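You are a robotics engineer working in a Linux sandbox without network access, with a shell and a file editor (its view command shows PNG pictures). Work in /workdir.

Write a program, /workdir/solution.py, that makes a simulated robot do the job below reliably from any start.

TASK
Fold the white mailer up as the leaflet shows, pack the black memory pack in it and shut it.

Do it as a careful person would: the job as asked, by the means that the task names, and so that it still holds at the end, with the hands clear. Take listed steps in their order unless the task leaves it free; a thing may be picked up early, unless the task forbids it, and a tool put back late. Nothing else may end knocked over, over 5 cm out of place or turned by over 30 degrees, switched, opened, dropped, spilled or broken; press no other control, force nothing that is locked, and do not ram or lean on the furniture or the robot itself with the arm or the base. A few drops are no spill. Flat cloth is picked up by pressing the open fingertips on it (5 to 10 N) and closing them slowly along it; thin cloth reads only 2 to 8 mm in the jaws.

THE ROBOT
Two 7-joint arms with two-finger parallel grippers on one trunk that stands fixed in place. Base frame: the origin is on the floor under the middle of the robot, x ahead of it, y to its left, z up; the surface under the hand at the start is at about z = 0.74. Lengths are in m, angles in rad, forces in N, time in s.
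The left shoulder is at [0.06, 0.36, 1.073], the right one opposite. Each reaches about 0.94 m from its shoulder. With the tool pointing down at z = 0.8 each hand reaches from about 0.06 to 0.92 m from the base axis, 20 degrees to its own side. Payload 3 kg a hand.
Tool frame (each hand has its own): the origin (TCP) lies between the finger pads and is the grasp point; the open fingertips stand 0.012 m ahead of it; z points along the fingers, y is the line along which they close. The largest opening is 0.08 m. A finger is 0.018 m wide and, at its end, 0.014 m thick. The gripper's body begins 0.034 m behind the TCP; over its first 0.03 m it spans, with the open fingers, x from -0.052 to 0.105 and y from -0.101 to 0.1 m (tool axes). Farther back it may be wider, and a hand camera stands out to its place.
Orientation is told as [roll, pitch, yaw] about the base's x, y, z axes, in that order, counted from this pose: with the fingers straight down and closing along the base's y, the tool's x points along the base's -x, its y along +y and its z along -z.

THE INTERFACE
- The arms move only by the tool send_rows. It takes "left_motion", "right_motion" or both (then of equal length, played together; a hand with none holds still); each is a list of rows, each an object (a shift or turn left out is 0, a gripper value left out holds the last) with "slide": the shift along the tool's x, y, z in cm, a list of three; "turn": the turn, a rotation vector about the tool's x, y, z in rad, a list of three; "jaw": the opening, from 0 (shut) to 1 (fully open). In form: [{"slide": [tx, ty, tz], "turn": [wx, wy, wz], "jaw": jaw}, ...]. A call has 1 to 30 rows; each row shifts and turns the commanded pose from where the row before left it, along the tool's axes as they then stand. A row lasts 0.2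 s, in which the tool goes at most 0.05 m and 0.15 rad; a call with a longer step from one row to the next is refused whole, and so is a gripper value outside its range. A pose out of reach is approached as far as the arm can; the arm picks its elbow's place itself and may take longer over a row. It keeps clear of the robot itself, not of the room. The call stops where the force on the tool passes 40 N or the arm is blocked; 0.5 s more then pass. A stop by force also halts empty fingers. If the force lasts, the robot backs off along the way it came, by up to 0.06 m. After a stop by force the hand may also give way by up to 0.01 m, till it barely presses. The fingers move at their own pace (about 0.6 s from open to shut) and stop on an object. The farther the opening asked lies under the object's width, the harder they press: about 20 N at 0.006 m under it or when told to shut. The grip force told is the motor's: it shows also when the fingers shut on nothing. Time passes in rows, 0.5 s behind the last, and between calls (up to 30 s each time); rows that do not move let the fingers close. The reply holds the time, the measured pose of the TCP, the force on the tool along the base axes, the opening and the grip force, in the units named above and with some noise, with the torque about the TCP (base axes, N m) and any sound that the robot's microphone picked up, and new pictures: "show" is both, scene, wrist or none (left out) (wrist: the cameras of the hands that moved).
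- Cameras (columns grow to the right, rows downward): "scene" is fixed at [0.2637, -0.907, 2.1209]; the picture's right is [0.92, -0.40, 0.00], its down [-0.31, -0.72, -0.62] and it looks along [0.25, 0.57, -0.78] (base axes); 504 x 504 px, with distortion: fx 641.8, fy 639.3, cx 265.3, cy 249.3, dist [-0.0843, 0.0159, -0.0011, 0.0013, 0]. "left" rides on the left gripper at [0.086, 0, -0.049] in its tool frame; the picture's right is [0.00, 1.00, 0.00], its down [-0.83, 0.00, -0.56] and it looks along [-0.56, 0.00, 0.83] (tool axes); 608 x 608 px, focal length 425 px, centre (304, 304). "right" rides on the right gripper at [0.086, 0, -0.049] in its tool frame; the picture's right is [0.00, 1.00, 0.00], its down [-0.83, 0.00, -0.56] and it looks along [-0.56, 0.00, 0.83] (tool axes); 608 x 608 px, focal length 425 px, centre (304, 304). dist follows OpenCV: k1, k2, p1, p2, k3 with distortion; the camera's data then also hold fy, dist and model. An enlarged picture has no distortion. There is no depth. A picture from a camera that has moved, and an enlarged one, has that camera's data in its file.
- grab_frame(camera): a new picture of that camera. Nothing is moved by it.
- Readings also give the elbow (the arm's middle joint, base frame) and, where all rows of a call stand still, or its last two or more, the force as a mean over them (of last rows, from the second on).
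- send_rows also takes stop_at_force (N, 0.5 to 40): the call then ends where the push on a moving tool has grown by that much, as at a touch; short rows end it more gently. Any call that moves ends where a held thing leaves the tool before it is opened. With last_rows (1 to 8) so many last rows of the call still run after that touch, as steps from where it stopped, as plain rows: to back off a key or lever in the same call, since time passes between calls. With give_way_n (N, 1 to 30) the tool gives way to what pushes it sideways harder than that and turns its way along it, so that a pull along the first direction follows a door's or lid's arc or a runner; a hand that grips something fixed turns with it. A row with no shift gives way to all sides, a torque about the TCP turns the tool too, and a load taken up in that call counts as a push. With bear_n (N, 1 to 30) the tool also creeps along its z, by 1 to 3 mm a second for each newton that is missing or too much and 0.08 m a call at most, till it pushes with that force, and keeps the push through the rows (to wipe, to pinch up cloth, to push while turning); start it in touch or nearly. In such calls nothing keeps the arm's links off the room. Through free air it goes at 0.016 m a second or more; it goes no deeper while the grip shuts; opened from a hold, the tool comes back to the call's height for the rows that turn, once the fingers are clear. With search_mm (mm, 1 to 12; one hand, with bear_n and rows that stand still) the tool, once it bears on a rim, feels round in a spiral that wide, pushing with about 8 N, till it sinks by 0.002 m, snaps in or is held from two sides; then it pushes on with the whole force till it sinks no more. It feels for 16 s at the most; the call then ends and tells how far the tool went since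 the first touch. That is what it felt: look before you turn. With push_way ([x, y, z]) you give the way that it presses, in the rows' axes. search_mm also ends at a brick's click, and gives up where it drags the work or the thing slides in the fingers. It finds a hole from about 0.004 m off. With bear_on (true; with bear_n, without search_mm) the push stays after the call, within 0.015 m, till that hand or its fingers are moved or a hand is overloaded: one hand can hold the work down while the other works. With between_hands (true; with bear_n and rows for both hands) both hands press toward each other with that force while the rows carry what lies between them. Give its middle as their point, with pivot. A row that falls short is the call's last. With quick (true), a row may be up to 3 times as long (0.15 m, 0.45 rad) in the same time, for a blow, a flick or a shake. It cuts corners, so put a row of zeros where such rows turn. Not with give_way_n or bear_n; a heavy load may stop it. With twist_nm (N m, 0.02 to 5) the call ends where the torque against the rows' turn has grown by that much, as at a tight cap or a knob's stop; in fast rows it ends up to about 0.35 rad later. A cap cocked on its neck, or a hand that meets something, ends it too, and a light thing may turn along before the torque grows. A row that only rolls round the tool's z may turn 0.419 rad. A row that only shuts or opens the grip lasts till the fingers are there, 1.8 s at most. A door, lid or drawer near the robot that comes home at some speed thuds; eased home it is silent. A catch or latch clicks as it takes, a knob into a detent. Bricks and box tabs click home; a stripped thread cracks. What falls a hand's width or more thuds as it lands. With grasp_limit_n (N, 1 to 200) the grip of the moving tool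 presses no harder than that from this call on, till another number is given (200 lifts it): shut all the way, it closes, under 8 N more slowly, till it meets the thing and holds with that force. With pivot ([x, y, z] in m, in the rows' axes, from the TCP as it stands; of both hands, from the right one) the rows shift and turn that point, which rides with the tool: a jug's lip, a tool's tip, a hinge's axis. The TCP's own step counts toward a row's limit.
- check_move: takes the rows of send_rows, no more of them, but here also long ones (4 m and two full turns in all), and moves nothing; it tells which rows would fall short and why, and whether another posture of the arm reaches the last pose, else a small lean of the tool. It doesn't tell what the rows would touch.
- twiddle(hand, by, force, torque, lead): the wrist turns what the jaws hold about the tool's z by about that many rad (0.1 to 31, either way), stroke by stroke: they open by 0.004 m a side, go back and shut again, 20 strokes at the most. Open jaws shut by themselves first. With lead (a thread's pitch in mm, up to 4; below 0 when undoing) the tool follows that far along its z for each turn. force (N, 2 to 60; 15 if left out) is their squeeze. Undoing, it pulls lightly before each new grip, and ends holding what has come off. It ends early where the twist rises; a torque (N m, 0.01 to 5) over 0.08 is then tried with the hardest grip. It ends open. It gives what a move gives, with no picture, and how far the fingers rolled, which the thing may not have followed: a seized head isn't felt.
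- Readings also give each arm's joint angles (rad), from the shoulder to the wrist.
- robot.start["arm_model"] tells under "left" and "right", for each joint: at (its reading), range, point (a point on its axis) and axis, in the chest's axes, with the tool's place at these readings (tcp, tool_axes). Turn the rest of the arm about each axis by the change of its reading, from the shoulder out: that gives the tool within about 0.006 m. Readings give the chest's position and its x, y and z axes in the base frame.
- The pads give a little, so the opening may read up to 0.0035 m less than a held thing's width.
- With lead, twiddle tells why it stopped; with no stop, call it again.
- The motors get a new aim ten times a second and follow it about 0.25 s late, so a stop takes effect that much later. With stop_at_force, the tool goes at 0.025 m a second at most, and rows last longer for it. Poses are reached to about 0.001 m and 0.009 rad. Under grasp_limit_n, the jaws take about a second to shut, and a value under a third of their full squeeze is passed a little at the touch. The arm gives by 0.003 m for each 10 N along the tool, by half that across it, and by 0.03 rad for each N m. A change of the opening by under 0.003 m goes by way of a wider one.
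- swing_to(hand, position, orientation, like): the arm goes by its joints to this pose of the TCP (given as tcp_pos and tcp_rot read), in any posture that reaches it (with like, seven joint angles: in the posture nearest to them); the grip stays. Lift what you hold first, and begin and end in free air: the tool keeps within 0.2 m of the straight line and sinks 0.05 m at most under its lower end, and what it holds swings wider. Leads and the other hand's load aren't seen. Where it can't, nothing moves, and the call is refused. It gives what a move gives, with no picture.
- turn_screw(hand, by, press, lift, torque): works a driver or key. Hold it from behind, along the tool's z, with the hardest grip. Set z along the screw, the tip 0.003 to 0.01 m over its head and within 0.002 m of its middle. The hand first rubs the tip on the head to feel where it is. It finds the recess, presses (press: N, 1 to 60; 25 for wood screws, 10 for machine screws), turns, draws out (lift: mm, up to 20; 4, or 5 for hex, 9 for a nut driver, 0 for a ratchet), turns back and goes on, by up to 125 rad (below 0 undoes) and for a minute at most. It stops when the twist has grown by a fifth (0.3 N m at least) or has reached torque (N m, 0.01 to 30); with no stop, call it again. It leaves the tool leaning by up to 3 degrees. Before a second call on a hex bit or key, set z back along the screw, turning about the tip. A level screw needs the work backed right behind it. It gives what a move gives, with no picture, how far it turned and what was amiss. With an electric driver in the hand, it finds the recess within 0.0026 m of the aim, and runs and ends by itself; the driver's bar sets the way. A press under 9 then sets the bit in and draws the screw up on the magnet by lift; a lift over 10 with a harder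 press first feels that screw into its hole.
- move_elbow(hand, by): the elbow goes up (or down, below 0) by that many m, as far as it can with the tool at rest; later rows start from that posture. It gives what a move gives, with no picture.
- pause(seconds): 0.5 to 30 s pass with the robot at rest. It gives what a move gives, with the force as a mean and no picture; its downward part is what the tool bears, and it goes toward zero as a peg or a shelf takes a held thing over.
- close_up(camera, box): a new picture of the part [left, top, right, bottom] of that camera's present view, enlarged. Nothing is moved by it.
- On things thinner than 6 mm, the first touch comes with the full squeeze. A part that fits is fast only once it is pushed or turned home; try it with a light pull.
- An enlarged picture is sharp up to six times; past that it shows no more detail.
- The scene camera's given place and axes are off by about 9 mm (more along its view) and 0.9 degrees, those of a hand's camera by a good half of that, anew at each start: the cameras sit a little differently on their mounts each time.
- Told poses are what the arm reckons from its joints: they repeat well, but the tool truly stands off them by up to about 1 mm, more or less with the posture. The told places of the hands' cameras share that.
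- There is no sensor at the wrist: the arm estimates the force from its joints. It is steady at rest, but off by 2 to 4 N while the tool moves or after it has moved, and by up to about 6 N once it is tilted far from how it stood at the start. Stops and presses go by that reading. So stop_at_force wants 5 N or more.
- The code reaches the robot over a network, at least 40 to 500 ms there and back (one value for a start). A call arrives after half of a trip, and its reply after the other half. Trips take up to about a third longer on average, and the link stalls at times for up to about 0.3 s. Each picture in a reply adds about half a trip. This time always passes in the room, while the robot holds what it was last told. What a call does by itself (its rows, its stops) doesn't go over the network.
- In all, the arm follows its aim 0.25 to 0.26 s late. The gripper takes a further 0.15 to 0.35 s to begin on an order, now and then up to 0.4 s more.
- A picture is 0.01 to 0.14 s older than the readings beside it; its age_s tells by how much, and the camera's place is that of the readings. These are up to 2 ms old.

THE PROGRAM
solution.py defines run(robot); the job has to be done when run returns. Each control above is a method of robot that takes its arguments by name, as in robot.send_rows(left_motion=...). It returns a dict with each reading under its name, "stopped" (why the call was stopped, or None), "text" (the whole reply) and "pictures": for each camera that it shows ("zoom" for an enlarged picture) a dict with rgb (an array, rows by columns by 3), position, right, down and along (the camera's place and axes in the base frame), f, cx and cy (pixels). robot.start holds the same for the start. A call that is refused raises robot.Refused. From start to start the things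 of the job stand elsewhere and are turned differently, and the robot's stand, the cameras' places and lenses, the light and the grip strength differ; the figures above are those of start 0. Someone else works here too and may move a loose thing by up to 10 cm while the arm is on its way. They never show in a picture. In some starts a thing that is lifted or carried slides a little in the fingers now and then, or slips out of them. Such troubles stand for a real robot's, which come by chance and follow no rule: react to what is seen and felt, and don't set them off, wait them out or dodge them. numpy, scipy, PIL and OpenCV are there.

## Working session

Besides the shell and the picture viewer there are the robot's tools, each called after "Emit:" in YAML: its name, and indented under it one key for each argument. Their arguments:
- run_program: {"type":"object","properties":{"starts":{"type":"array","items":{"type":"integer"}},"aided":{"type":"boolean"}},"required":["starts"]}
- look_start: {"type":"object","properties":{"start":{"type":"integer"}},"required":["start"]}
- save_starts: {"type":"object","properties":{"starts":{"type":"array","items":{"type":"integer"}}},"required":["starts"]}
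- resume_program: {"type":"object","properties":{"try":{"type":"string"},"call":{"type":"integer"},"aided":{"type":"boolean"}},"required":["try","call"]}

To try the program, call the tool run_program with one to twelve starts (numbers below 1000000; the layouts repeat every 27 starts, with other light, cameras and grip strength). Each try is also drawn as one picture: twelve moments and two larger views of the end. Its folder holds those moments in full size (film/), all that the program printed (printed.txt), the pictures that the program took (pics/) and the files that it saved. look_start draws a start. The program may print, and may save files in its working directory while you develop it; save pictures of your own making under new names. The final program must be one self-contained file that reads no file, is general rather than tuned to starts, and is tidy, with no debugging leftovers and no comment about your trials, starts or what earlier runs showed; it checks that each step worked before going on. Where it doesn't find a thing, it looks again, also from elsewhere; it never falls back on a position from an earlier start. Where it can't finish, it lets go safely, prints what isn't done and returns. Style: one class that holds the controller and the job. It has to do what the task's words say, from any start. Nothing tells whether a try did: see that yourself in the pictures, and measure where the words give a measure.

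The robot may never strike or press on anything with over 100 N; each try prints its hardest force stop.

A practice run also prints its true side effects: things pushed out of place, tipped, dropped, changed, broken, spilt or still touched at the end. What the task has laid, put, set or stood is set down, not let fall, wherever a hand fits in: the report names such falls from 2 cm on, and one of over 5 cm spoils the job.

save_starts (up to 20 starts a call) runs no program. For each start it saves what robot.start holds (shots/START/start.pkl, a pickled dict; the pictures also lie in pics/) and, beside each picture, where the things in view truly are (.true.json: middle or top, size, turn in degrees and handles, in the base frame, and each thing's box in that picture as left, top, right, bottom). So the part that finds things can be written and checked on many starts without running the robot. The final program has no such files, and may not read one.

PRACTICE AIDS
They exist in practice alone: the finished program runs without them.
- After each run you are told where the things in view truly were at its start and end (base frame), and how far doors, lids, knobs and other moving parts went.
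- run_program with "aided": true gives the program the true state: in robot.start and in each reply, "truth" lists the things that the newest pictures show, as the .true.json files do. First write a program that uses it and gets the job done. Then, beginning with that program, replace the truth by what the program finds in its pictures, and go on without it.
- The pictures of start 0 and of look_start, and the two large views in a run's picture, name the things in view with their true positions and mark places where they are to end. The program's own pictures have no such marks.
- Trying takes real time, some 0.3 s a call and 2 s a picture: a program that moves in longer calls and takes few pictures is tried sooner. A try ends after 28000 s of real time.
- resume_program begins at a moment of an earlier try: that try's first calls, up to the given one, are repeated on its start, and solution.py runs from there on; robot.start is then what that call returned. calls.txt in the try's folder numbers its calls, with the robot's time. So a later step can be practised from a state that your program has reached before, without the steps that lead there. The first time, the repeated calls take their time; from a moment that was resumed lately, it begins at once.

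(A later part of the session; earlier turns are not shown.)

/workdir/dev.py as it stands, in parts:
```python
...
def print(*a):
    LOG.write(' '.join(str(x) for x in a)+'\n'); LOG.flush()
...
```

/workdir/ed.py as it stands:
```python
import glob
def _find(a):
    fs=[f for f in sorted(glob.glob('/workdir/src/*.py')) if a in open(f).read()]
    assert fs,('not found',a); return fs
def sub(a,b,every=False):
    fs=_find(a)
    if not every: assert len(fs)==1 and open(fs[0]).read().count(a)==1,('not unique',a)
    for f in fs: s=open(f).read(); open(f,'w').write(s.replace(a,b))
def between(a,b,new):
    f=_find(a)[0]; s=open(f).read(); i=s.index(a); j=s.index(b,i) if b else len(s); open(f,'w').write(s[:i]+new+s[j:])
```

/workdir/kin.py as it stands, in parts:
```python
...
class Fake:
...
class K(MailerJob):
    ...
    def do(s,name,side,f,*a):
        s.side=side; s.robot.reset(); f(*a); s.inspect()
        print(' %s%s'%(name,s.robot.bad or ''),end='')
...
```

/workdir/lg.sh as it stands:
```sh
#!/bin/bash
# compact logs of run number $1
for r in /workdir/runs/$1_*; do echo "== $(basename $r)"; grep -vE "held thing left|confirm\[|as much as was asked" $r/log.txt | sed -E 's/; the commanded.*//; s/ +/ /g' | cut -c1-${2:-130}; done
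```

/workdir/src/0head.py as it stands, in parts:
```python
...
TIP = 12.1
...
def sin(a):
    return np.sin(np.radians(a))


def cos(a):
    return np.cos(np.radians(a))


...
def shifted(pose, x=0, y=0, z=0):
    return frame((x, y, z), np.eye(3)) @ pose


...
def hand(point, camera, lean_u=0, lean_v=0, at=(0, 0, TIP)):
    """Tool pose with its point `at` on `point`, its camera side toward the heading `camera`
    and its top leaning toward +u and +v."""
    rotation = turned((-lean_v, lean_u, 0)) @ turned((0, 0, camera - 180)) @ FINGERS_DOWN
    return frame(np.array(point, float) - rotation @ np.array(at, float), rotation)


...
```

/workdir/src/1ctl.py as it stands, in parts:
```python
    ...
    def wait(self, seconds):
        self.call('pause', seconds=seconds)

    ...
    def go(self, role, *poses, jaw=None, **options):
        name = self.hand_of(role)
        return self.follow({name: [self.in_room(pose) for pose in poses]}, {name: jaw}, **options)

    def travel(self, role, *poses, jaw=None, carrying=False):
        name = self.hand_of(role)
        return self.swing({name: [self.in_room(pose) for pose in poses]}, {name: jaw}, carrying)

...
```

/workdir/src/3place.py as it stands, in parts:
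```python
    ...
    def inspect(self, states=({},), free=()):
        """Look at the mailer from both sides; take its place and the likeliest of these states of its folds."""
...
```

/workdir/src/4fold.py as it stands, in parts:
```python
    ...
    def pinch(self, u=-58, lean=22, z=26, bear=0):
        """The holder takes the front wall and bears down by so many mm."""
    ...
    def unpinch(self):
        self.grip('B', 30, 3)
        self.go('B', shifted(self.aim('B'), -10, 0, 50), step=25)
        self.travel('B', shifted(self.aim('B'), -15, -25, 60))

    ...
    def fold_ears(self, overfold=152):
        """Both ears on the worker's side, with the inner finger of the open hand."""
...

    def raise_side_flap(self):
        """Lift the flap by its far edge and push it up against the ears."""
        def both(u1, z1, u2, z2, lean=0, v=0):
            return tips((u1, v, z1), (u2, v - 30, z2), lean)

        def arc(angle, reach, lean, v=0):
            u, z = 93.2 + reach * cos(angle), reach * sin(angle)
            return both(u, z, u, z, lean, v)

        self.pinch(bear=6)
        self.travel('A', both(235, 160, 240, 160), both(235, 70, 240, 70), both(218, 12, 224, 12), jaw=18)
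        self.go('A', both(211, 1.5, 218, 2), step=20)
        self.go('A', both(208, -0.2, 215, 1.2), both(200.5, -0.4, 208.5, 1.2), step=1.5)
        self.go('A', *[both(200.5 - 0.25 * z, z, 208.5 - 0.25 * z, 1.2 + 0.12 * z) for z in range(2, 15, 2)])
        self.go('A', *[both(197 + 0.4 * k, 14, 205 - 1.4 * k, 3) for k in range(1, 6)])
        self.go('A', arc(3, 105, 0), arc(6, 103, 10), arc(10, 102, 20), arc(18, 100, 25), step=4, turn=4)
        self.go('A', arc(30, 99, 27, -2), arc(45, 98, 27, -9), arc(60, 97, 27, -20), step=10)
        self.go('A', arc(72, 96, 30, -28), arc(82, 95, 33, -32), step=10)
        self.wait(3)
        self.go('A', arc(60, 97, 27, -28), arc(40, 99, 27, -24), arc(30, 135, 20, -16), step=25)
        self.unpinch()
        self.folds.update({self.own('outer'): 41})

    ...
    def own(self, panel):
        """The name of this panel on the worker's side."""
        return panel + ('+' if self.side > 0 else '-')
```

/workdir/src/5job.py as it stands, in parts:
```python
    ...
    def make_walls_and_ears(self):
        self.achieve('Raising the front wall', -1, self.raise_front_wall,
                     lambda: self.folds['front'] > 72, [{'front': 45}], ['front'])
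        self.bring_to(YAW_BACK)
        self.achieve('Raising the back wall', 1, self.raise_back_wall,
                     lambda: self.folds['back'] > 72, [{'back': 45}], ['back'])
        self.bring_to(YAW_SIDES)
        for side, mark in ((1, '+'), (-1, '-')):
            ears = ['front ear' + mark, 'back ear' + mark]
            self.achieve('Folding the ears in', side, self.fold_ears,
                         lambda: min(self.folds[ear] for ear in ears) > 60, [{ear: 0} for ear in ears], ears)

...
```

```bash
cd /workdir; ./lg.sh 048
```

```text
== 048_start271
[29] cal True [0.99, 0.99, 0.98, 0.99, 0.99, 1.0] [1.5 0.3 0. ] 
site [ 539. -113.] edge 326.0 lid 489.0
 [33] pack [671.6 125.7 31. ] 
 [36] pack [671.8 126.8 31. ] 
 [48] pack [610. 216. 180.] 
[65] 100s [ 538.1 -113.5 -167.6] [0.99] clicks 0 
[85] cal True [0.99, 0.98, 0.99, 0.98, 0.99, 0.98] [1.4 0.3 0. ] 
 [108] raise_front_wall:900 stopped in row 19 (right hand): JOLT at 40 N 
[119] 197s Raising the front wall [ 541.7 -122. -167.4] [0.95] clicks 0 front 84
[133] 220s Turning the mailer [ 486.4 -112.2 -135.6] [0.92] clicks 0 
[160] 279s Raising the back wall [ 484.1 -110.4 -136.4] [0.85] clicks 0 back 87
[175] 302s Turning the mailer [ 536.3 -113.2 -90.5] [0.94] clicks 0 
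[198] 354s Folding the ears in [ 535.2 -113.9 -90.8] [0.96] clicks 0 fe+ 86 be+ 84
[222] 412s Folding the ears in [ 534.6 -114. -91.2] [0.99] clicks 0 fe- 87 be- 84
[247] 456s Raising a side flap [ 534.3 -115.8 -91.5] [0.96] clicks 0 o- 42
 [265] lock_side_wall:1023 heard: click, click
[281] 512s Building a side wall [ 534.3 -116.9 -92.1] [0.98] clicks 2 o- 88
[305] 553s Raising a side flap [ 533.7 -116.6 -92.4] [0.97] clicks 2 o+ 43
 [325] lock_side_wall:1023 heard: click, click
[342] 613s Building a side wall [ 532.1 -119.4 -93. ] [0.96] clicks 2 o+ 90
 [346] pack [609.5 215.5 180. ] 
 [349] pack None 
 [353] pack [534.5 183.5 180. ] 
 [356] pack [535.5 183. 180. ] 
[370] 654s Putting the pack in [ 532.4 -119.4 -93. ] [0.96] clicks 2 
 [374] pack [ 533.8 -122.9 177. ] 
[378] 664s Putting the pack in [ 532.3 -119.4 -92.9] [0.96] clicks 2 
[403] 707s Folding a wing in [ 530.8 -120.1 -93.3] [0.96] clicks 2 w+ 93
[428] 754s Folding a wing in [ 530.7 -119.7 -93.7] [0.95] clicks 2 w- 94
[443] 781s Turning the mailer [ 539.4 -112.3 -180.4] [0.97] clicks 2 
[478] 857s Shutting the lid [ 541.1 -106.4 -180.5] [1.0] clicks 2 lid 90
The mailer is folded, packed and shut.
== 048_start272
[29] cal True [0.99, 0.99, 0.98, 0.99, 0.98, 0.98] [0.6 1. 0. ] 
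site [539. -65.] edge 374.0 lid 569.0
 [33] pack [568.2 195.8 102.1] 
 [36] pack [568.8 193.9 101.7] 
 [48] pack [609.5 265. 180. ] 
 [56] turn_blank:786 stopped in row 22 (right hand): JOLT at 40 N 
[65] 98s [ 512.2 -43.8 -155.1] [0.92] clicks 0 
[80] 125s [ 539. -64.6 -168. ] [0.93] clicks 0 
[100] cal True [0.98, 0.98, 0.98, 0.98, 0.98, 0.98] [-1.4 1.8 0. ] 
[131] 222s Raising the front wall [ 543.1 -68.5 -167.5] [0.86] clicks 0 front 85
[146] 247s Turning the mailer [ 539.2 -65.4 -134.4] [0.89] clicks 0 
[173] 306s Raising the back wall [ 534.7 -64.2 -135.9] [0.85] clicks 0 back 87
[187] 328s Turning the mailer [539.6 -64.2 -89.1] [0.83] clicks 0 
 [201] fold_ears:957 stopped in row 5 (left hand): the arm was blocked (arm near the other arm)
 [203] fold_ears:957 stopped in row 1 (left hand): the arm was blocked (arm near the other arm)
 [205] fold_ears:957 stopped in row 1 (left hand): the arm was blocked (arm near the other arm)
 [207] fold_ears:957 stopped in row 1 (left hand): the arm was blocked (arm near the other arm)
 [209] fold_ears:957 stopped in row 1 (left hand): the arm was blocked (arm near the other arm)
 [211] fold_ears:957 stopped in row 1 (left hand): the arm was blocked (arm near the other arm)
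 [213] fold_ears:957 stopped in row 1 (left hand): the arm was blocked (arm near the other arm)
Folding the ears in: a move was stopped: stopped in row 1 (left hand): the arm was blocked (arm near the other arm)
 [216] let_go:1162 stopped in row 7 (right hand): the arm was blocked
 [218] let_go:1162 stopped in row 2 (left hand): the arm was blocked (arm near the other arm)
 [219] let_go:1162 stopped in row 2 (left hand): the arm was blocked (arm near the other arm)
 [220] let_go:1162 stopped in row 2 (left hand): the arm was blocked (arm near the other arm)
 [221] let_go:1162 stopped in row 2 (left hand): the arm was blocked (arm near the other arm)
Drawing the right hand back: a move was stopped: stopped in row 2 (left hand): the arm was blocked (arm near the other arm)
[230] 400s Folding the ears in [542.1 -59.7 -88.2] [0.86] clicks 0 fe+ 91 be+ 70
[254] 456s Folding the ears in [541.6 -58.9 -88.1] [0.9] clicks 0 fe- 87 be- 86
[279] 501s Raising a side flap [542.7 -61.2 -88. ] [0.9] clicks 0 o- 43
 [301] lock_side_wall:1023 heard: click, click
[318] 565s Building a side wall [543.3 -63.6 -87.7] [0.84] clicks 2 o- 87
[343] 608s Raising a side flap [543.7 -61. -88. ] [0.77] clicks 2 o+ 20
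[368] 652s Raising a side flap [543.5 -62. -88.4] [0.76] clicks 2 o+ 17
[393] 695s Raising a side flap [543. -63.3 -88.8] [0.77] clicks 2 o+ 17
[418] 738s Raising a side flap [542.8 -64.3 -89. ] [0.77] clicks 2 o+ 17
The job is not done: Raising a side flap did not work.
== 048_start273
[29] cal True [0.99, 0.99, 0.99, 0.99, 0.99, 0.99] [-0.1 0.9 0. ] 
site [ 550. -213.] edge 374.0 lid 553.0
 [33] pack [567.3 94.9 167.8] 
 [36] pack [566.7 93.7 167.9] 
 [48] pack [620.5 117. 180. ] 
[64] 105s [ 551. -212.9 192.1] [0.98] clicks 0 
[84] cal True [0.98, 0.98, 0.98, 0.98, 0.98, 0.98] [0.2 0.4 0. ] 
 [107] raise_front_wall:900 stopped in row 19 (right hand): JOLT at 40 N 
[118] 208s Raising the front wall [ 555. -218.6 192.5] [0.96] clicks 0 front 85
[132] 234s Turning the mailer [ 549.6 -212.6 225.1] [0.96] clicks 0 
[159] 296s Raising the back wall [ 545.8 -211.6 224.5] [0.89] clicks 0 back 87
[173] 319s Turning the mailer [ 549.5 -214. 270.1] [0.95] clicks 0 
[197] 374s Folding the ears in [ 549.4 -212.3 270.2] [0.99] clicks 0 fe+ 87 be+ 82
[221] 433s Folding the ears in [ 550.1 -214.5 270.2] [0.98] clicks 0 fe- 87 be- 84
[246] 480s Raising a side flap [ 551.1 -216.8 270.4] [0.97] clicks 0 o- 42
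 [265] lock_side_wall:1022 heard: click, click
[282] 543s Building a side wall [ 552.2 -218.6 270.7] [0.97] clicks 2 o- 88
[307] 590s Raising a side flap [ 553.5 -218.3 271.2] [0.95] clicks 2 o+ 44
 [324] lock_side_wall:1020 heard: click, click
[342] 651s Building a side wall [ 554.5 -220.2 271.5] [0.97] clicks 2 o+ 90
 [346] pack [620.5 116.5 180. ] 
 [349] pack [619.5 115.5 180. ] 
[363] 689s Putting the pack in [ 554.5 -220.5 271.5] [0.95] clicks 2 
 [367] pack [ 560.9 -223.6 1.7] 
[371] 699s Putting the pack in [ 554.4 -220.4 271.5] [0.94] clicks 2 
[396] 745s Folding a wing in [ 553.6 -221. 271.8] [0.94] clicks 2 w+ 94
[422] 798s Folding a wing in [ 552.9 -219.7 272.2] [0.96] clicks 2 w- 93
[438] 829s Turning the mailer [ 552.1 -212.5 181. ] [0.96] clicks 2 
[470] 907s Shutting the lid [ 554.2 -205.7 181.2] [0.99] clicks 2 lid 90
The mailer is folded, packed and shut.
== 048_start276
[29] cal True [0.98, 0.98, 0.98, 0.98, 0.98, 0.98] [-2. -1.2 0. ] 
site [550. -61.] edge 422.0 lid 605.0
 [33] pack [519. 145.6 118.6] 
 [36] pack [518.8 145.9 118.7] 
 [48] pack [620.5 268.5 180. ] 
[64] 102s [ 549.7 -61.2 -167.2] [0.98] clicks 0 
[84] cal True [0.98, 0.98, 0.98, 0.98, 0.98, 0.98] [-2.1 -1. 0. ] 
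[115] 202s Raising the front wall [ 550.6 -67.9 -167.3] [0.97] clicks 0 front 85
[129] 226s Turning the mailer [ 549.8 -60.7 -134.9] [0.98] clicks 0 
[156] 288s Raising the back wall [ 546.4 -56.3 -136.2] [0.96] clicks 0 back 88
[171] 313s Turning the mailer [550.3 -61.4 -89.9] [0.96] clicks 0 
 [185] fold_ears:957 stopped in row 5 (left hand): the arm was blocked (arm near the other arm)
 [187] fold_ears:957 stopped in row 2 (left hand): the arm was blocked (arm near the other arm)
 [189] fold_ears:957 stopped in row 2 (left hand): the arm was blocked (arm near the other arm)
 [190] fold_ears:957 stopped in row 2 (left hand): the arm was blocked (arm near the other arm)
 [191] fold_ears:957 stopped in row 1 (left hand): the arm was blocked (arm near the other arm)
 [192] fold_ears:957 stopped in row 1 (left hand): the arm was blocked (arm near the other arm)
 [193] fold_ears:957 stopped in row 1 (left hand): the arm was blocked (arm near the other arm)
Folding the ears in: a move was stopped: stopped in row 1 (left hand): the arm was blocked (arm near the other arm)
 [195] let_go:1162 stopped in row 2 (left hand): the arm was blocked (arm near the other arm)
 [196] let_go:1162 stopped in row 2 (left hand): the arm was blocked (arm near the other arm)
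 [197] let_go:1162 stopped in row 2 (left hand): the arm was blocked (arm near the other arm)
 [198] let_go:1162 stopped in row 2 (left hand): the arm was blocked (arm near the other arm)
 [199] let_go:1162 stopped in row 1 (left hand): the arm was blocked (arm near the other arm)
 [200] let_go:1162 stopped in row 2 (left hand): the arm was blocked (arm near the other arm)
 [201] let_go:1162 stopped in row 1 (left hand): the arm was blocked (arm near the other arm)
Drawing the right hand back: a move was stopped: stopped in row 1 (left hand): the arm was blocked (arm near the other arm)
[209] 382s Folding the ears in [554.1 -33. -89.9] [0.97] clicks 0 fe+ 88 be+ 68
[233] 443s Folding the ears in [552.8 -32.7 -90. ] [0.99] clicks 0 fe- 85 be- 84
[258] 490s Raising a side flap [553. -33.7 -90.2] [0.97] clicks 0 o- 42
 [281] lock_side_wall:1023 heard: click, click
[298] 560s Building a side wall [552.8 -34.6 -90.1] [0.98] clicks 2 o- 89
[323] 606s Raising a side flap [553.9 -33.7 -89.8] [0.94] clicks 2 o+ 15
[348] 652s Raising a side flap [554.7 -33.3 -89.5] [0.93] clicks 2 o+ 14
[373] 699s Raising a side flap [556. -32.6 -89.1] [0.92] clicks 2 o+ 15
[398] 744s Raising a side flap [556.5 -33.1 -88.9] [0.93] clicks 2 o+ 15
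The job is not done: Raising a side flap did not work.
```

```bash
cd /workdir; for s in 272 276 271; do echo == $s; grep -E "pinch|fold_ears" runs/048_start$s/trace.txt | head -13 | sed -E 's/ j[0-9.]+ g[0-9]+//g; s/ +/ /g' | cut -c1-190; done; echo; grep -E "pinch|fold_ears" runs/041_start4/trace.txt | sed -E 's/ +/ /g' | awk '$1>190 && $1<206' | cut -c1-190; sed -n 957p solution.py
```

```text
== 272
132 229 pinch:836 A[100.6 100.9 284.6] F[-0. -0. 0.] B[-14.5 -58.1 74.7] F[-1. -0. 0.] q [ 0.3 -0.3 0.1 0.1 -0.7] [ 0.9 0.6 -0.3 0.3 -2.5]
136 232 pinch:838 A[100.6 100.7 284.8] F[ 0. -1. 1.] B[ -9.7 -57.7 34.1] F[-0. -1. 1.] q [ 0.3 -0.3 0.1 0.1 -0.7] [ 0.9 0.7 -0.2 0.3 -2.5]
137 234 pinch:839 A[100.5 100.7 284.7] F[-0. -1. 1.] B[ -9.8 -57.8 34. ] F[1. 0. 0.] q [ 0.3 -0.3 0.1 0.1 -0.7] [ 0.9 0.7 -0.2 0.3 -2.5]
139 239 unpinch:846 A[138.5 36.3 284.7] F[-1. -0. -0.] B[-10. -57.8 34.1] F[-0. 0. 2.] q [ 0.3 -0.3 0.1 0.1 -0.7] [ 1. 0.6 -0.3 0.5 -2. ]
140 240 unpinch:847 A[138.5 36.5 284.6] F[-2. -0. -1.] B[-19.8 -58.8 83.1] F[-0. 1. -0.] q [ 0.3 -0.3 0.1 0.1 -0.7] [ 1. 0.5 -0.3 0.4 -2. ]
141 241 unpinch:848 A[138.5 36.6 284.5] F[-1. 1. -1.] B[-34.3 -83.5 142.9] F[-0. 0. -1.] q [ 0.3 -0.3 0.1 0.1 -0.7] [ 1. 0.3 -0.4 0.3 -2. ]
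174 311 pinch:836 A[135.3 43.6 284.4] F[-1. -1. 0.] B[-14.9 -57.9 75.1] F[-1. -0. -0.] q [ 0.4 -0.3 0. 0.1 -0.7] [ 0.6 0.5 0.1 0.1 -1.8]
178 314 pinch:838 A[135.4 43.5 284.3] F[-1. -1. 0.] B[ -9.3 -58. 34.4] F[-1. 1. 1.] q [ 0.4 -0.3 0. 0.1 -0.7] [ 0.6 0.6 0.1 0.1 -1.8]
179 316 pinch:839 A[135.4 43.5 284.3] F[-1. -0. 0.] B[ -9.4 -57.9 34.3] F[0. 1. 1.] q [ 0.4 -0.3 0. 0.1 -0.7] [ 0.6 0.6 0.1 0.1 -1.8]
181 321 unpinch:846 A[124.7 -71.2 284.3] F[-1. 1. -0.] B[-10.1 -58.1 34.8] F[-1. 0. 2.] q [ 0.4 -0.3 0. 0.1 -0.7] [ 0.9 0.6 -0.1 0.3 -1. ]
182 323 unpinch:847 A[124.7 -71.2 284.2] F[-1. -0. -0.] B[-19.4 -58.8 83.7] F[-0. 0. 1.] q [ 0.4 -0.3 0. 0.1 -0.7] [ 0.9 0.5 -0.1 0.2 -1. ]
183 324 unpinch:848 A[124.7 -71.3 284.3] F[-1. -1. 0.] B[-35. -83.1 144.5] F[2. 0. 1.] q [ 0.4 -0.3 0. 0.1 -0.7] [ 0.9 0.3 -0.1 0.2 -0.9]
188 331 pinch:836 A[123.8 -74.8 284.7] F[ 0. 0. -2.] B[-62.3 -57.6 75.6] F[-1. -0. 0.] q [ 0.4 -0.3 0. 0.1 -0.7] [ 0.9 0.4 -0.1 1. -1.8]
== 276
116 209 pinch:836 A[ 98.6 99.3 284.8] F[ 1. 1. -1.] B[-15. -58. 75.] F[ 0. 0. -0.] q [ 0.3 -0.3 0.1 0.1 -0.7] [ 0.5 0.6 0.1 0. -2.3]
120 212 pinch:838 A[ 98.6 99.4 284.7] F[ 1. 0. -1.] B[ -9.3 -58.2 33.3] F[1. 0. 0.] q [ 0.3 -0.3 0.1 0.1 -0.7] [ 0.5 0.7 0.1 -0. -2.3]
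121 214 pinch:839 A[ 98.6 99.3 284.7] F[ 1. 1. -0.] B[ -9.7 -58.3 33.7] F[ 0. -0. -0.] q [ 0.3 -0.3 0.1 0.1 -0.7] [ 0.5 0.7 0.1 -0. -2.3]
123 219 unpinch:846 A[140.8 36.5 284.7] F[ 1. 1. -1.] B[ -9.8 -57.6 33.8] F[ 1. -1. 0.] q [ 0.3 -0.3 0.1 0.1 -0.7] [ 0.6 0.6 0. 0.1 -1.8]
124 220 unpinch:847 A[140.7 36.7 284.6] F[ 0. -0. -2.] B[-20.2 -58.4 83.9] F[ 2. 0. -1.] q [ 0.3 -0.3 0.1 0.1 -0.7] [ 0.6 0.5 0. 0.1 -1.8]
125 222 unpinch:848 A[140.6 36.4 284.7] F[ 1. -0. -1.] B[-35.3 -83. 143.4] F[ 1. -0. 0.] q [ 0.3 -0.3 0.1 0.1 -0.7] [ 0.6 0.3 0. 0.1 -1.8]
157 294 pinch:836 A[138.9 45.6 284.6] F[ 0. -0. -1.] B[-15.4 -58.1 75.4] F[ 1. -1. 1.] q [ 0.4 -0.3 0. 0.1 -0.7] [ 0.6 0.5 0. 0.1 -1.8]
161 298 pinch:838 A[138.8 45.6 284.5] F[-1. 1. -1.] B[ -9.6 -57.7 34.5] F[ 1. -1. 0.] q [ 0.4 -0.3 0. 0.1 -0.7] [ 0.6 0.6 0. 0.1 -1.8]
162 300 pinch:839 A[138.9 45.7 284.5] F[-1. 1. -1.] B[ -9.6 -57.7 34.4] F[ 1. -1. -0.] q [ 0.4 -0.3 0. 0.1 -0.7] [ 0.6 0.6 0. 0.1 -1.8]
164 305 unpinch:846 A[124.4 -72.1 284.5] F[1. 1. 0.] B[ -9.6 -57.9 33.1] F[0. 0. 1.] q [ 0.4 -0.3 0. 0.1 -0.7] [ 0.9 0.6 -0.1 0.3 -1.1]
165 306 unpinch:847 A[124.3 -71.9 284.4] F[ 0. -0. -0.] B[-20.3 -58. 83.3] F[0. 0. 0.] q [ 0.4 -0.3 0. 0.1 -0.7] [ 0.9 0.5 -0.2 0.3 -1.1]
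166 308 unpinch:848 A[124.6 -71.9 284.3] F[ 1. -1. -0.] B[-35.3 -83.1 142.8] F[ 0. 0. -1.] q [ 0.4 -0.3 0. 0.1 -0.7] [ 0.9 0.3 -0.2 0.2 -1. ]
172 316 pinch:836 A[123.8 -72.6 284.5] F[-0. -0. -1.] B[-63. -57.1 75.4] F[ 2. -0. 0.] q [ 0.4 -0.3 0. 0.1 -0.7] [ 0.6 0.4 0.1 0.9 -1.7]
== 271
120 203 pinch:836 A[ 98.8 96.9 284.6] F[ 2. -1. 3.] B[-14.9 -58.2 75.4] F[1. 1. 0.] q [ 0.3 -0.4 0. 0.1 -0.8] [ 0.6 0.6 0.1 0. -2.2]
124 206 pinch:838 A[ 98.7 97. 284.5] F[ 2. -0. 2.] B[ -9.7 -57.8 34.4] F[ 1. -0. 2.] q [ 0.3 -0.4 0. 0.1 -0.8] [ 0.6 0.7 0.1 -0. -2.2]
125 208 pinch:839 A[ 98.7 97. 284.5] F[ 2. -0. 2.] B[ -9.8 -57.9 34.5] F[ 1. -1. 2.] q [ 0.3 -0.4 0. 0.1 -0.8] [ 0.6 0.7 0.1 -0. -2.2]
127 214 unpinch:846 A[104.4 72.6 284.5] F[ 2. -1. 3.] B[ -9.5 -59. 34.3] F[1. 1. 2.] q [ 0.3 -0.4 0. 0.1 -0.8] [ 0.8 0.6 0. 0.1 -1.7]
128 215 unpinch:847 A[104.4 72.6 284.5] F[ 1. -1. 3.] B[-19.9 -58.7 84. ] F[-0. 0. -1.] q [ 0.3 -0.4 0. 0.1 -0.8] [ 0.8 0.5 0. 0.1 -1.7]
129 216 unpinch:848 A[104.3 72.2 284.6] F[ 1. -1. 3.] B[-34.8 -83.8 144.3] F[ 1. 0. -0.] q [ 0.3 -0.4 0. 0.1 -0.8] [ 0.7 0.3 0. 0.1 -1.7]
161 285 pinch:836 A[137.2 43.2 285. ] F[0. 1. 3.] B[-14.6 -58.3 74.7] F[ 1. -0. 1.] q [ 0.3 -0.5 0. 0.1 -0.8] [ 0.7 0.5 0.1 0.1 -1.7]
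165 288 pinch:838 A[137.4 43.2 285. ] F[0. 0. 3.] B[ -9.5 -57.8 33.5] F[ 1. -0. 2.] q [ 0.3 -0.5 0. 0.1 -0.8] [ 0.7 0.6 0.1 0.1 -1.7]
166 290 pinch:839 A[137.3 43.3 284.9] F[-0. 1. 3.] B[ -9.6 -57.7 33.5] F[ 1. -0. 1.] q [ 0.3 -0.5 0. 0.1 -0.8] [ 0.7 0.6 0.1 0.1 -1.7]
168 295 unpinch:846 A[ 123.5 -124.4 284.9] F[-0. 0. 3.] B[ -9.4 -58.9 33.4] F[ 0. -2. 0.] q [ 0.3 -0.5 0. 0.1 -0.8] [ 1. 0.7 -0.1 0.3 -1. ]
169 296 unpinch:847 A[ 123.5 -124.4 284.9] F[0. 1. 3.] B[-19.8 -59.2 83.2] F[ 0. -0. 0.] q [ 0.3 -0.5 -0. 0.1 -0.8] [ 1. 0.5 -0.1 0.2 -0.9]
170 298 unpinch:848 A[ 123.6 -124.3 284.8] F[-0. 1. 3.] B[-35.4 -83.8 142.8] F[ 0. -1. -1.] q [ 0.3 -0.5 -0. 0.1 -0.8] [ 1. 0.3 -0.2 0.2 -0.9]
176 305 pinch:836 A[125.5 -67.8 284.4] F[-1. -1. 1.] B[-62.6 -58.5 74.7] F[ 0. -1. -0.] q [ 0.3 -0.4 -0. 0.1 -0.8] [ 0.9 0.5 -0.1 1. -1.7]

191 367 pinch:773 A[140.1 -35. 284.5] F[2. 1. 0.] j80 B[-62.7 -57.7 70.3] F[-1. -0. 0.] j28 q [ 0.3 -0.2 -0. 0.1 -1. ] [ 0.8 0.4 -0.1 1. -1.8]
192 368 pinch:774 A[140.3 -34.9 284.4] F[ 1. 1. -1.] j80 B[-57.5 -57.9 25.9] F[-2. 1. 2.] j28 q [ 0.3 -0.2 -0. 0.1 -1. ] [ 0.7 0.6 -0. 1.1 -1.9]
193 370 pinch:775 A[140.3 -34.9 284.4] F[ 2. 1. -1.] j80 B[-57.4 -58. 26.1] F[-1. 0. -0.] j3 q [ 0.3 -0.2 -0. 0.1 -1. ] [ 0.7 0.6 -0. 1.1 -1.9]
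194 371 pinch:777 A[140.3 -35. 284.5] F[ 2. 1. -1.] j80 B[-57.3 -57.8 26.1] F[-1. -2. 7.] j3 q [ 0.3 -0.2 -0. 0.1 -1. ] [ 0.7 0.6 -0. 1.1 -1.9]
195 375 fold_ears:883 A[159.4 -92. 22. ] F[ 3. 1. -2.] j80 B[-57.2 -57.7 26. ] F[-2. -3. 6.] j3 q [ 0.2 0.3 0.1 -0.1 0.4] [ 0.7 0.6 0. 1.1 -1.9]
196 378 fold_ears:885 A[113.5 -26.9 22.3] F[ 2. 3. -1.] j80 B[-57.5 -57.5 26. ] F[-1. -3. 6.] j3 q [ 0.3 0.5 0.1 -0.1 0.5] [ 0.7 0.6 0. 1.1 -1.9]
197 385 fold_ears:886 A[113.9 -26.9 22.3] F[ 3. 3. -2.] j80 B[-57.5 -57.7 25.9] F[1. 0. 5.] j3 q [ 0.3 0.5 0.1 -0.1 0.5] [ 0.7 0.6 0. 1.1 -1.9]
198 386 fold_ears:887 A[171.7 -30.7 22.1] F[2. 3. 0.] j80 B[-57.5 -57.5 25.9] F[-1. -0. 6.] j3 q [ 0.2 0.4 0.1 -0.1 0.3] [ 0.7 0.6 0. 1.1 -1.9]
199 390 fold_ears:888 A[129.3 138.2 23.5] F[ 2. -1. -2.] j80 B[-57.6 -57.5 25.9] F[-2. -2. 8.] j3 q [-0.7 1.1 0.9 -0.5 -1.3] [ 0.7 0.6 0. 1.1 -1.9]
200 394 fold_ears:889 A[151.7 19.9 29. ] F[2. 2. 0.] j80 B[-58. -57.6 25.9] F[-0. -0. 6.] j3 q [ 0.4 0.6 0.1 0.7 -0.3] [ 0.7 0.6 0. 1.1 -1.9]
201 397 fold_ears:891 A[113.1 27.1 28. ] F[4. 2. 1.] j80 B[-58.4 -57.6 25.8] F[-1. -1. 6.] j3 q [ 0.7 0.6 -0.2 0.4 0.1] [ 0.7 0.6 0. 1.1 -1.9]
202 403 fold_ears:892 A[112.9 27. 28.1] F[ 3. 4. -0.] j80 B[-58.4 -57.5 25.8] F[-1. 0. 6.] j3 q [ 0.7 0.6 -0.2 0.4 0.1] [ 0.7 0.6 0. 1.1 -1.9]
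203 406 fold_ears:893 A[215.1 -10.7 61.1] F[ 2. 2. -2.] j80 B[-58.4 -57.6 25.7] F[-1. 0. 4.] j3 q [ 0.4 0.3 -0.2 0.2 0. ] [ 0.7 0.6 0. 1.1 -1.9]
204 408 unpinch:780 A[215. -10.5 60.3] F[ 1. 2. -1.] j80 B[-58.6 -57.7 25.8] F[-0. -0. -0.] j30 q [ 0.4 0.3 -0.2 0.2 0. ] [ 0.7 0.6 0. 1.1 -1.9]
205 409 unpinch:781 A[215.1 -10.5 60.2] F[ 1. 1. -1.] j80 B[-68.1 -58.2 72.8] F[-1. 1. -2.] j30 q [ 0.4 0.3 -0.2 0.2 0. ] [ 0.8 0.4 -0. 1. -1.8]
        self.go('A', *[on_ear('back', angle) for angle in np.linspace(100, overfold, 5)], step=10)
```

```bash
cd /workdir; cat arm.py; timeout 280 python3 kin.py "chain((545,-62))" 2>&1 | tail -3 | cut -c1-900
```

```text
"""approximate kinematics and arm-arm clearance (mm, world)"""
import numpy as np, pickle
from scipy.spatial.transform import Rotation as Rot
AM=pickle.load(open('/workdir/shots/4/start.pkl','rb'))['arm_model']
def rodr(a,t):
    K=np.array([[0,-a[2],a[1]],[a[2],0,-a[0]],[-a[1],a[0],0]]); return np.eye(3)+np.sin(t)*K+(1-np.cos(t))*K@K
class Arm:
    def __init__(s,h):
        m=AM[h]; s.h=h; s.q0=np.array(m['at']); s.q=s.q0.copy(); s.lim=np.array(m['range']); s.p=np.array(m['point'])*1000+[0,0,1073]; s.a=np.array(m['axis']); s.a/=np.linalg.norm(s.a,axis=1)[:,None]
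        s.M0=np.eye(4); s.M0[:3,:3]=Rot.from_matrix(np.array(m['tool_axes']).T).as_matrix(); s.M0[:3,3]=np.array(m['tcp'])*1000+[0,0,1073]
        p=s.p; w=p[4]; f=s.a[4]*np.sign(s.a[4]@(w-p[3])); side=s.a[5]*np.sign(s.a[5][1])*(1 if h=='right' else -1)*BULGE; z=s.M0[:3,2]
        S=[(4,w+side*45,58),(4,w-f*230,60),(4,w-f*180+side*35,52),(3,p[3],70),(3,w-f*300,62)]+[(4,w-f*k+side*75,33) for k in(60,100,140)]
        S+=[(5,w,52),(5,p[6]-107*z-35*z,50),(5,p[6]-107*z,50),(5,p[6]-80*z,46),(5,(w+p[6]-107*z)/2,50)]
        H=[((0,0,-135),46),((0,0,-110),40),((-36,0,-65),20),((90,0,-66),26),((55,0,-92),16)]+[((0,y,zz),r) for y in(-78,-52,-26,0,26,52,78) for zz,r in((-56,23),(-78,27))]
        S+=[(6,(s.M0@[*c,1])[:3],r) for c,r in H]
        s.sl=np.array([x[0] for x in S]); s.sc=np.array([[*x[1],1] for x in S]); s.sr=np.array([x[2] for x in S])
    def fk(s,q):
        M=np.eye(4); L=[]; J=[]
        for i in range(7):
            J.append(((M@[*s.p[i],1])[:3],M[:3,:3]@s.a[i])); R=rodr(s.a[i],q[i]-s.q0[i]); D=np.eye(4); D[:3,:3]=R; D[:3,3]=s.p[i]-R@s.p[i]; M=M@D; L.append(M)
        E=M@s.M0; return E,np.array([np.r_[np.cross(a,E[:3,3]-p)/300,a] for p,a in J]).T,np.array(L)
    def ik(s,G,n=12):
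        q=s.q.copy()
        for k in range(n):
            E,J,L=s.fk(q); e=np.r_[(G[:3,3]-E[:3,3])/300,Rot.from_matrix(G[:3,:3]@E[:3,:3].T).as_rotvec()]
            Ji=J.T@np.linalg.inv(J@J.T+1e-3*np.eye(6)); pull=(s.q0-q)*[.1,.3,.3,.1,.1,.1,0]*(k<n-3)
            q=np.clip(q+np.clip(Ji@e+(np.eye(7)-Ji@J)@pull,-.3,.3),*s.lim.T)
        s.q=q; E,J,L=s.fk(q); s.c=np.einsum('nij,nj->ni',L[s.sl],s.sc)[:,:3]
        s.err=max(np.linalg.norm(G[:3,3]-E[:3,3]),300*Rot.from_matrix(G[:3,:3]@E[:3,:3].T).magnitude()); return s.err
    def jump(s,G):
        m=1 if s.h=='right' else -1; az=np.degrees(np.arctan2(m*G[1,3]+360,G[0,3]-60)); z=-G[:3,2]; a=np.cross([0,0,1],z); w=a/max(np.linalg.norm(a),1e-9)*np.arccos(np.clip(z[2],-1,1))
        x=Rot.from_rotvec(-w).apply(G[:3,0].copy()); c=(m*np.degrees(np.arctan2(x[1],x[0]))-az-45)%360+az+45
        s.q=s.q0.copy(); s.q[0]=np.radians(az); s.q[6]=np.clip(np.radians(az-c+180),*s.lim[6]); return s.ik(G,40)
def clearance(A,B):
    d=np.linalg.norm(A.c[:,None]-B.c[None],axis=2)-A.sr[:,None]-B.sr[None]; i,j=np.unravel_index(d.argmin(),d.shape); return d[i,j],A.sl[i]+1,B.sl[j]+1
BULGE=1
(545, -62) -168 -135: B s A s C{'5-5 fold_ears:957': 7, '5-5 fold_ears:959': 22} C{'5-5 fold_ears:955': 6, '5-5 fold_ears:957': -2, '6-5 fold_ears:957': -11, '5-5 fold_ears:959': 1} f D D F f E E s G t=605
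```

```bash
cd /workdir; for s in 272 276 271 273; do echo == $s; grep -E "fold_ears" runs/048_start$s/trace.txt | grep -E ":(950|95[3-9])" | sed -E 's/ j[0-9.]+ g[0-9]+//g; s/ +/ /g' | awk '{k=$3; if(c[k]++<1 || $1>225) print}' | cut -c1-190 | head -12; done; sed -n 936,962p solution.py
```

```text
== 272
198 352 fold_ears:953 A[171.8 -31. 22.6] F[-2. 1. 0.] B[-58.1 -57.8 25.8] F[-1. 1. 4.] q [ 0.2 0.4 0.1 -0.1 0.3] [ 0.8 0.6 -0.1 1.2 -1.9]
199 356 fold_ears:954 A[128.4 138. 24.9] F[0. 1. 1.] B[-57.9 -57.8 25.8] F[ 2. -0. 5.] q [-0.7 1.1 0.9 -0.5 -1.3] [ 0.8 0.6 -0.1 1.2 -1.9]
200 360 fold_ears:955 A[150.7 19.5 28.8] F[ 0. 1. -2.] B[-58.2 -57.6 25.8] F[-0. -1. 8.] q [ 0.3 0.6 0.1 0.7 -0.3] [ 0.8 0.6 -0.1 1.2 -1.9]
201 363 fold_ears:957 A[120.6 22.4 28.4] F[ 1. -1. -2.] B[-58.8 -57.7 25.9] F[-1. -1. 0.] q [ 0.6 0.6 -0.2 0.4 0.1] [ 0.8 0.5 -0.1 1.2 -1.9]
241 426 fold_ears:953 A[172.3 -30.9 22.3] F[-0. 0. 2.] B[-58.2 -57.1 25.4] F[ 1. -1. 7.] q [ 0.3 0.5 0.1 -0.2 0.7] [ 0.6 0.4 -0. 1.2 -2.2]
242 431 fold_ears:954 A[130.1 137.7 23.7] F[-1. 0. -1.] B[-58. -57.2 25.4] F[1. 0. 5.] q [-0.5 1.2 0.9 -0.6 -1. ] [ 0.6 0.4 -0. 1.2 -2.2]
243 436 fold_ears:955 A[150.6 19.4 27.9] F[ 1. -1. 1.] B[-57.9 -57.4 25.4] F[ 1. -0. 7.] q [ 1.1 0.7 -0.4 0.7 0.2] [ 0.6 0.4 -0. 1.2 -2.2]
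244 438 fold_ears:957 A[113. 28.1 27.9] F[0. 1. 1.] B[-57.9 -57.3 25.4] F[ 1. -1. 6.] q [ 1.2 0.7 -0.5 0.7 0.2] [ 0.6 0.4 -0. 1.2 -2.2]
245 444 fold_ears:958 A[113.2 27.6 27.6] F[1. 2. 1.] B[-57.9 -57.3 25.4] F[-0. -0. 6.] q [ 1.2 0.7 -0.5 0.7 0.2] [ 0.6 0.4 -0. 1.2 -2.2]
246 446 fold_ears:959 A[214.8 -11.3 60.3] F[-1. -0. -0.] B[-57.6 -57.3 25.4] F[1. 1. 6.] q [ 1. 0.4 -0.5 0.5 0.1] [ 0.6 0.4 -0. 1.2 -2.2]
== 276
182 337 fold_ears:953 A[171.5 -31.1 22. ] F[ 0. 1. -1.] B[-58.4 -57.4 25.4] F[ 2. -2. 4.] q [ 0.2 0.4 0.1 -0.1 0.3] [ 0.6 0.6 0.2 1. -1.8]
183 341 fold_ears:954 A[129.7 138.4 23.7] F[ 0. 0. -0.] B[-58.2 -57.5 25.4] F[ 4. -2. 4.] q [-0.7 1.1 0.9 -0.5 -1.3] [ 0.6 0.6 0.2 1. -1.8]
184 346 fold_ears:955 A[150.8 19.2 28.4] F[ 0. -1. -0.] B[-58.4 -57.2 25.4] F[ 0. -2. 6.] q [ 0.4 0.6 0.1 0.7 -0.3] [ 0.6 0.6 0.2 1. -1.8]
185 348 fold_ears:957 A[124.9 21.1 27.9] F[ 0. -2. 1.] B[-58.8 -57.2 25.5] F[ 1. -1. 1.] q [ 0.6 0.6 -0.2 0.6 -0.1] [ 0.5 0.6 0.2 1. -1.8]
224 429 fold_ears:958 A[114.6 28.3 31.7] F[ 1. -0. -0.] B[-57.9 -57.3 26. ] F[ 0. -1. 6.] q [ 1.1 0.7 -0.5 0.8 0. ] [ 0.5 0.5 0. 1.1 -2.1]
225 431 fold_ears:959 A[215.7 -10.8 63. ] F[-1. -1. 0.] B[-57.7 -57.4 26. ] F[ 1. -0. 6.] q [ 1. 0.5 -0.6 0.5 -0. ] [ 0.5 0.5 0. 1.1 -2.1]
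== 271
186 325 fold_ears:953 A[172.3 -30.9 22. ] F[-2. 0. 2.] B[-58. -57.4 25.9] F[-0. -2. 6.] q [ 0.1 0.4 0.1 -0.1 0.3] [ 0.8 0.6 0. 1.1 -1.8]
187 329 fold_ears:954 A[129.7 138.3 23.9] F[ 2. -1. 1.] B[-57.6 -57.3 25.9] F[-0. -1. 5.] q [-0.8 1.1 0.9 -0.4 -1.4] [ 0.8 0.6 0. 1.1 -1.8]
188 333 fold_ears:955 A[150.9 19.6 28.4] F[ 2. -2. 5.] B[-57.9 -57.3 25.8] F[-1. -1. 6.] q [ 0.1 0.6 0.3 0.7 -0.4] [ 0.8 0.6 0. 1.1 -1.8]
189 336 fold_ears:957 A[113. 28.1 27.9] F[ 0. -2. 1.] B[-57.8 -57.2 25.8] F[-1. -1. 6.] q [ 0.5 0.5 -0.1 0.4 0. ] [ 0.8 0.6 0. 1.1 -1.8]
190 342 fold_ears:958 A[113. 27.9 28. ] F[-0. -2. 1.] B[-57.7 -57.2 25.8] F[-0. -1. 5.] q [ 0.5 0.5 -0.1 0.4 0. ] [ 0.8 0.6 0. 1.1 -1.8]
191 345 fold_ears:959 A[215.1 -9.8 59.6] F[-1. -1. 1.] B[-57.5 -57.4 26. ] F[-1. -1. 6.] q [ 0.3 0.3 -0.2 0.1 -0. ] [ 0.8 0.6 0. 1.1 -1.8]
== 273
184 344 fold_ears:953 A[171.7 -30.6 22.2] F[-1. 0. -0.] B[-57.3 -57.5 24.2] F[ 2. -1. 6.] q [-0.2 0.4 0.1 -0.1 0. ] [ 0.8 0.8 0.1 0.6 -1.3]
185 348 fold_ears:954 A[128.8 137.6 23.6] F[-2. 4. -0.] B[-57.6 -57.7 24.3] F[1. 1. 3.] q [-0.9 1.1 0.9 -0.3 -1.6] [ 0.8 0.8 0.1 0.6 -1.3]
186 352 fold_ears:955 A[150.9 19.7 29. ] F[-0. 3. 1.] B[-57.8 -57.3 24.2] F[1. 1. 6.] q [-0.3 0.6 0.4 0.5 -0.6] [ 0.8 0.8 0.1 0.6 -1.3]
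187 354 fold_ears:957 A[112.9 27.4 28.1] F[ 1. 2. -2.] B[-57.8 -57.2 24.2] F[-1. 1. 6.] q [-0.1 0.6 0.3 0.7 -0.6] [ 0.8 0.8 0.1 0.6 -1.3]
188 361 fold_ears:958 A[113. 27.5 28.2] F[1. 3. 0.] B[-57.8 -57.1 24.2] F[-0. 3. 7.] q [-0.1 0.6 0.3 0.7 -0.6] [ 0.8 0.8 0.1 0.6 -1.3]
189 363 fold_ears:959 A[214.8 -10.5 60.3] F[-1. 2. -0.] B[-57.6 -57.3 24.2] F[-0. 2. 5.] q [ 0.3 0.4 -0.4 0.3 -0.4] [ 0.8 0.8 0.1 0.6 -1.3]
        self.folds.update({'back': 85, 'back ear+': -13, 'back ear-': -13})

    def fold_ears(self, overfold=152):
        """Both ears on the worker's side, with the inner finger of the open hand."""
        def finger(u, v, camera, lean=32, z=24):
            return hand((u, v, z), camera, lean * cos(camera), lean * sin(camera), at=(0, 50, TIP))

        def on_ear(end, angle):
            off = 1.5 + 9 * abs(cos(angle)) + 10 * abs(sin(angle))
            u, v = 90 + 38 * cos(angle) + off * sin(angle), 56.5 - 38 * sin(angle) + off * cos(angle)
            return finger(u, v + 2, -90, 24, 28) if end == 'back' else finger(u, -v, -90, 0, 22)

        self.pinch(bear=3)
        self.travel('A', shifted(on_ear('front', -40), 40, 0, 160), shifted(on_ear('front', -40), z=90),
                    on_ear('front', -40), jaw=80)
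        self.go('A', *[on_ear('front', angle) for angle in np.linspace(-25, overfold, 12)], step=15)
        self.wait(6)
        self.go('A', *[on_ear('front', angle) for angle in (120, 100, 80, 60)], step=25)
        self.travel('A', finger(170, 10, -45, 20), finger(172, 88, 0), finger(129, 88, 0))
        self.go('A', finger(130, 70, 0), finger(132, 56, 0), finger(131, 46, -10), finger(128, 39, -35),
                finger(122, 32, -60, 30, 26), finger(113, 25, -80, 28, 28), finger(101, 20, -90, 26, 28), step=12)
        self.go('A', *[on_ear('back', angle) for angle in np.linspace(100, overfold, 5)], step=10)
        self.wait(6)
        self.go('A', *[on_ear('back', angle) for angle in (120, 100, 80)],
                hand((190, 0, 35), -90, 0, -15), hand((215, -10, 60), -90), step=25)
        self.unpinch()
        self.folds.update({self.own('front ear'): 88, self.own('back ear'): 86})
```

```bash
cd /workdir; python3 - <<'P'
from ed import *
between("    def fold_ears(self","    def raise_side_flap(self):",'''    def fold_ears(self):
        """Both ears on the worker's side, with the inner finger of the open hand.
        Toward the end the hand leans outward, to keep its wrist clear of the holder's."""
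        def finger(u, v, camera, lean=32, z=24, outward=0):
            return hand((u, v, z), camera, lean * cos(camera) + outward, lean * sin(camera), at=(0, 50, TIP))

        def on_ear(end, angle):
            off = 1.5 + 9 * abs(cos(angle)) + 10 * abs(sin(angle))
            u, v = 90 + 38 * cos(angle) + off * sin(angle), 56.5 - 38 * sin(angle) + off * cos(angle)
            return finger(u, v + 2, -90, 24, 34, 13) if end == 'back' else finger(u, -v, -90, 0, 22)

        self.pinch(bear=3)
        self.travel('A', shifted(on_ear('front', -40), 40, 0, 160), shifted(on_ear('front', -40), z=90),
                    on_ear('front', -40), jaw=80)
        self.go('A', *[on_ear('front', angle) for angle in np.linspace(-25, 152, 12)], step=15)
        self.wait(6)
        self.go('A', *[on_ear('front', angle) for angle in (120, 100, 80, 60)], step=25)
        self.travel('A', finger(170, 10, -45, 20), finger(172, 88, 0), finger(129, 88, 0))
        self.go('A', finger(130, 70, 0), finger(132, 56, 0), finger(131, 46, -10), finger(128, 39, -35),
                finger(122, 32, -60, 30, 27, 2), finger(113, 25, -80, 28, 31, 7), finger(101, 20, -90, 26, 34, 12), step=12)
        self.go('A', *[on_ear('back', angle) for angle in np.linspace(100, 157, 5)], step=10)
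        self.wait(6)
        self.go('A', *[on_ear('back', angle) for angle in (120, 100, 80)],
                hand((190, 0, 35), -90, 5, -15), hand((215, -10, 60), -90), step=25)
        self.unpinch()
        self.folds.update({self.own('front ear'): 88, self.own('back ear'): 86})

''')
sub("min(self.folds[ear] for ear in ears) > 60","min(self.folds[ear] for ear in ears) > 77")
P
cat > k2.txt <<'P'
for site in ((545,-62),(500,-62),(560,-40),(545,-113),(548,-217)):
    j=K(Fake()); j.site=np.array(site,float); j.place=np.r_[j.site,-90]; j.table_edge=350; print(site,end=':'); j.inspect()
    j.do('C',1,j.fold_ears); j.do('C',-1,j.fold_ears); print()
P
time timeout 500 python3 kin.py "$(cat k2.txt)" 2>&1 | cut -c1-600; grep -n "class\|def " msim.py | head -40; sed -n 1,40p mrun.py
```

```text
(545, -62): C C{'5-5 fold_ears:958': 14, '5-5 fold_ears:960': 25}
(500, -62): C C{'5-5 fold_ears:958': 11, '5-5 fold_ears:960': 22}
(560, -40): C C{'5-5 fold_ears:958': 22, '5-5 fold_ears:960': 34}
(545, -113): C C{'5-5 fold_ears:958': 23}
(548, -217): C C
5:def mir(p,su=1,sv=1): return [(su*a,sv*b) for a,b in p]
6:def rect(a,b,c,d): return [(a,c),(b,c),(b,d),(a,d)]
30:def _edges(v):
33:def _samp(n):
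41:def build(pose,mu,pack,edge):
43:    def mesh(v):
45:    def body(n):
53:                s+='<geom class="card" type="box" pos="%g %g 0" size="%g %g 0.0015"/>'%(*((lo+hi)/2000),*((hi-lo)/2000))
54:            else: s+='<geom class="card" type="mesh" mesh="%s"/>'%mesh([(a,b,z) for a,b in q for z in(-1.5,1.5)])
62:        hands+='<body name="%s tool" euler="0 180 0" gravcomp="1">'%h+''.join('<geom name="%s %s" class="hand" type="mesh" mesh="%s"/>'%(h,k,mesh(v)) for k,v in HAND.items())
64:            hands+='<body name="%s f%d" gravcomp="1"><joint name="%sf%d" type="slide" axis="0 %d 0" range="0 0.04" damping="60" armature="0.1"/><geom name="%s finger%d" class="hand" rgba=".25 .25 .3 1" type="mesh" mesh="%s"/></body>'%(h,s,h,s,s,h,s,mesh([(x,y*s,z) for x,y,z in FING]))
70:<default class="card"><geom density="130" rgba=".95 .95 .9 1" contype="1" conaffinity="3"/></default><default class="hand"><geom density="10" rgba=".5 .6 .8 1" contype="2" conaffinity="1"/></default></default>
73:class Sim:
74:    class Refused(Exception): pass
76:    def __init__(s,pose=(0.594,-0.12,-178),mu=0.6,pack=(0.55,0.3,0),edge=0.2,my=1.38):
86:    def ctl(s,h,M):
89:    def force(s,h):
92:    def run(s,T,to=None,stop=None):
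120:    def near(s):
134:    def set(s,stiff=(),**ang):
140:    def pose(s,h):
142:    def read(s,stopped=None):
147:        def th(n,b):
151:    def send_rows(s,left_motion=None,right_motion=None,show=None,stop_at_force=None,**kw):
166:    def armcheck(s):
175:    def pause(s,seconds): s.run(seconds); return s.read()
176:    def grab_frame(s,camera): return s.read()
177:    def view(s,az=-60,el=30,dist=0.55,n=380,at=(0,0.02,0.06),label=''):
194:    def sheet(s,f='v/a.png',cols=4):
199:    def save(s,f): pickle.dump({**s.__dict__,'shots':[]},open(f,'wb'))
201:    def load(f):
"""python3 mrun.py from_ckpt|new to_ckpt step [step...]"""
import sys,time,os
from msim import Sim
exec(open('lib1.py').read()); exec(open('steps.py').read())
os.makedirs('ck',exist_ok=True); t=time.time()
s=eval('Sim(%s)'%sys.argv[1][3:]) if sys.argv[1].startswith('new') else Sim.load('ck/'+sys.argv[1])
g=Rig(s); g.cmd={h:T(M[:3,3]*1000,M[:3,:3]) for h,M in s.cmd.items()}; s.peak=0
try:
    for st in sys.argv[3:]: g.locate(); exec(st if '(' in st or '=' in st else 'step%s(g)'%st)
finally:
    s.sheet(); s.save('ck/'+sys.argv[2]); print('peak %.0f N, %.0f s'%(s.peak,time.time()-t))
real	0m18.554s
user	0m11.656s
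sys	0m0.151s
```

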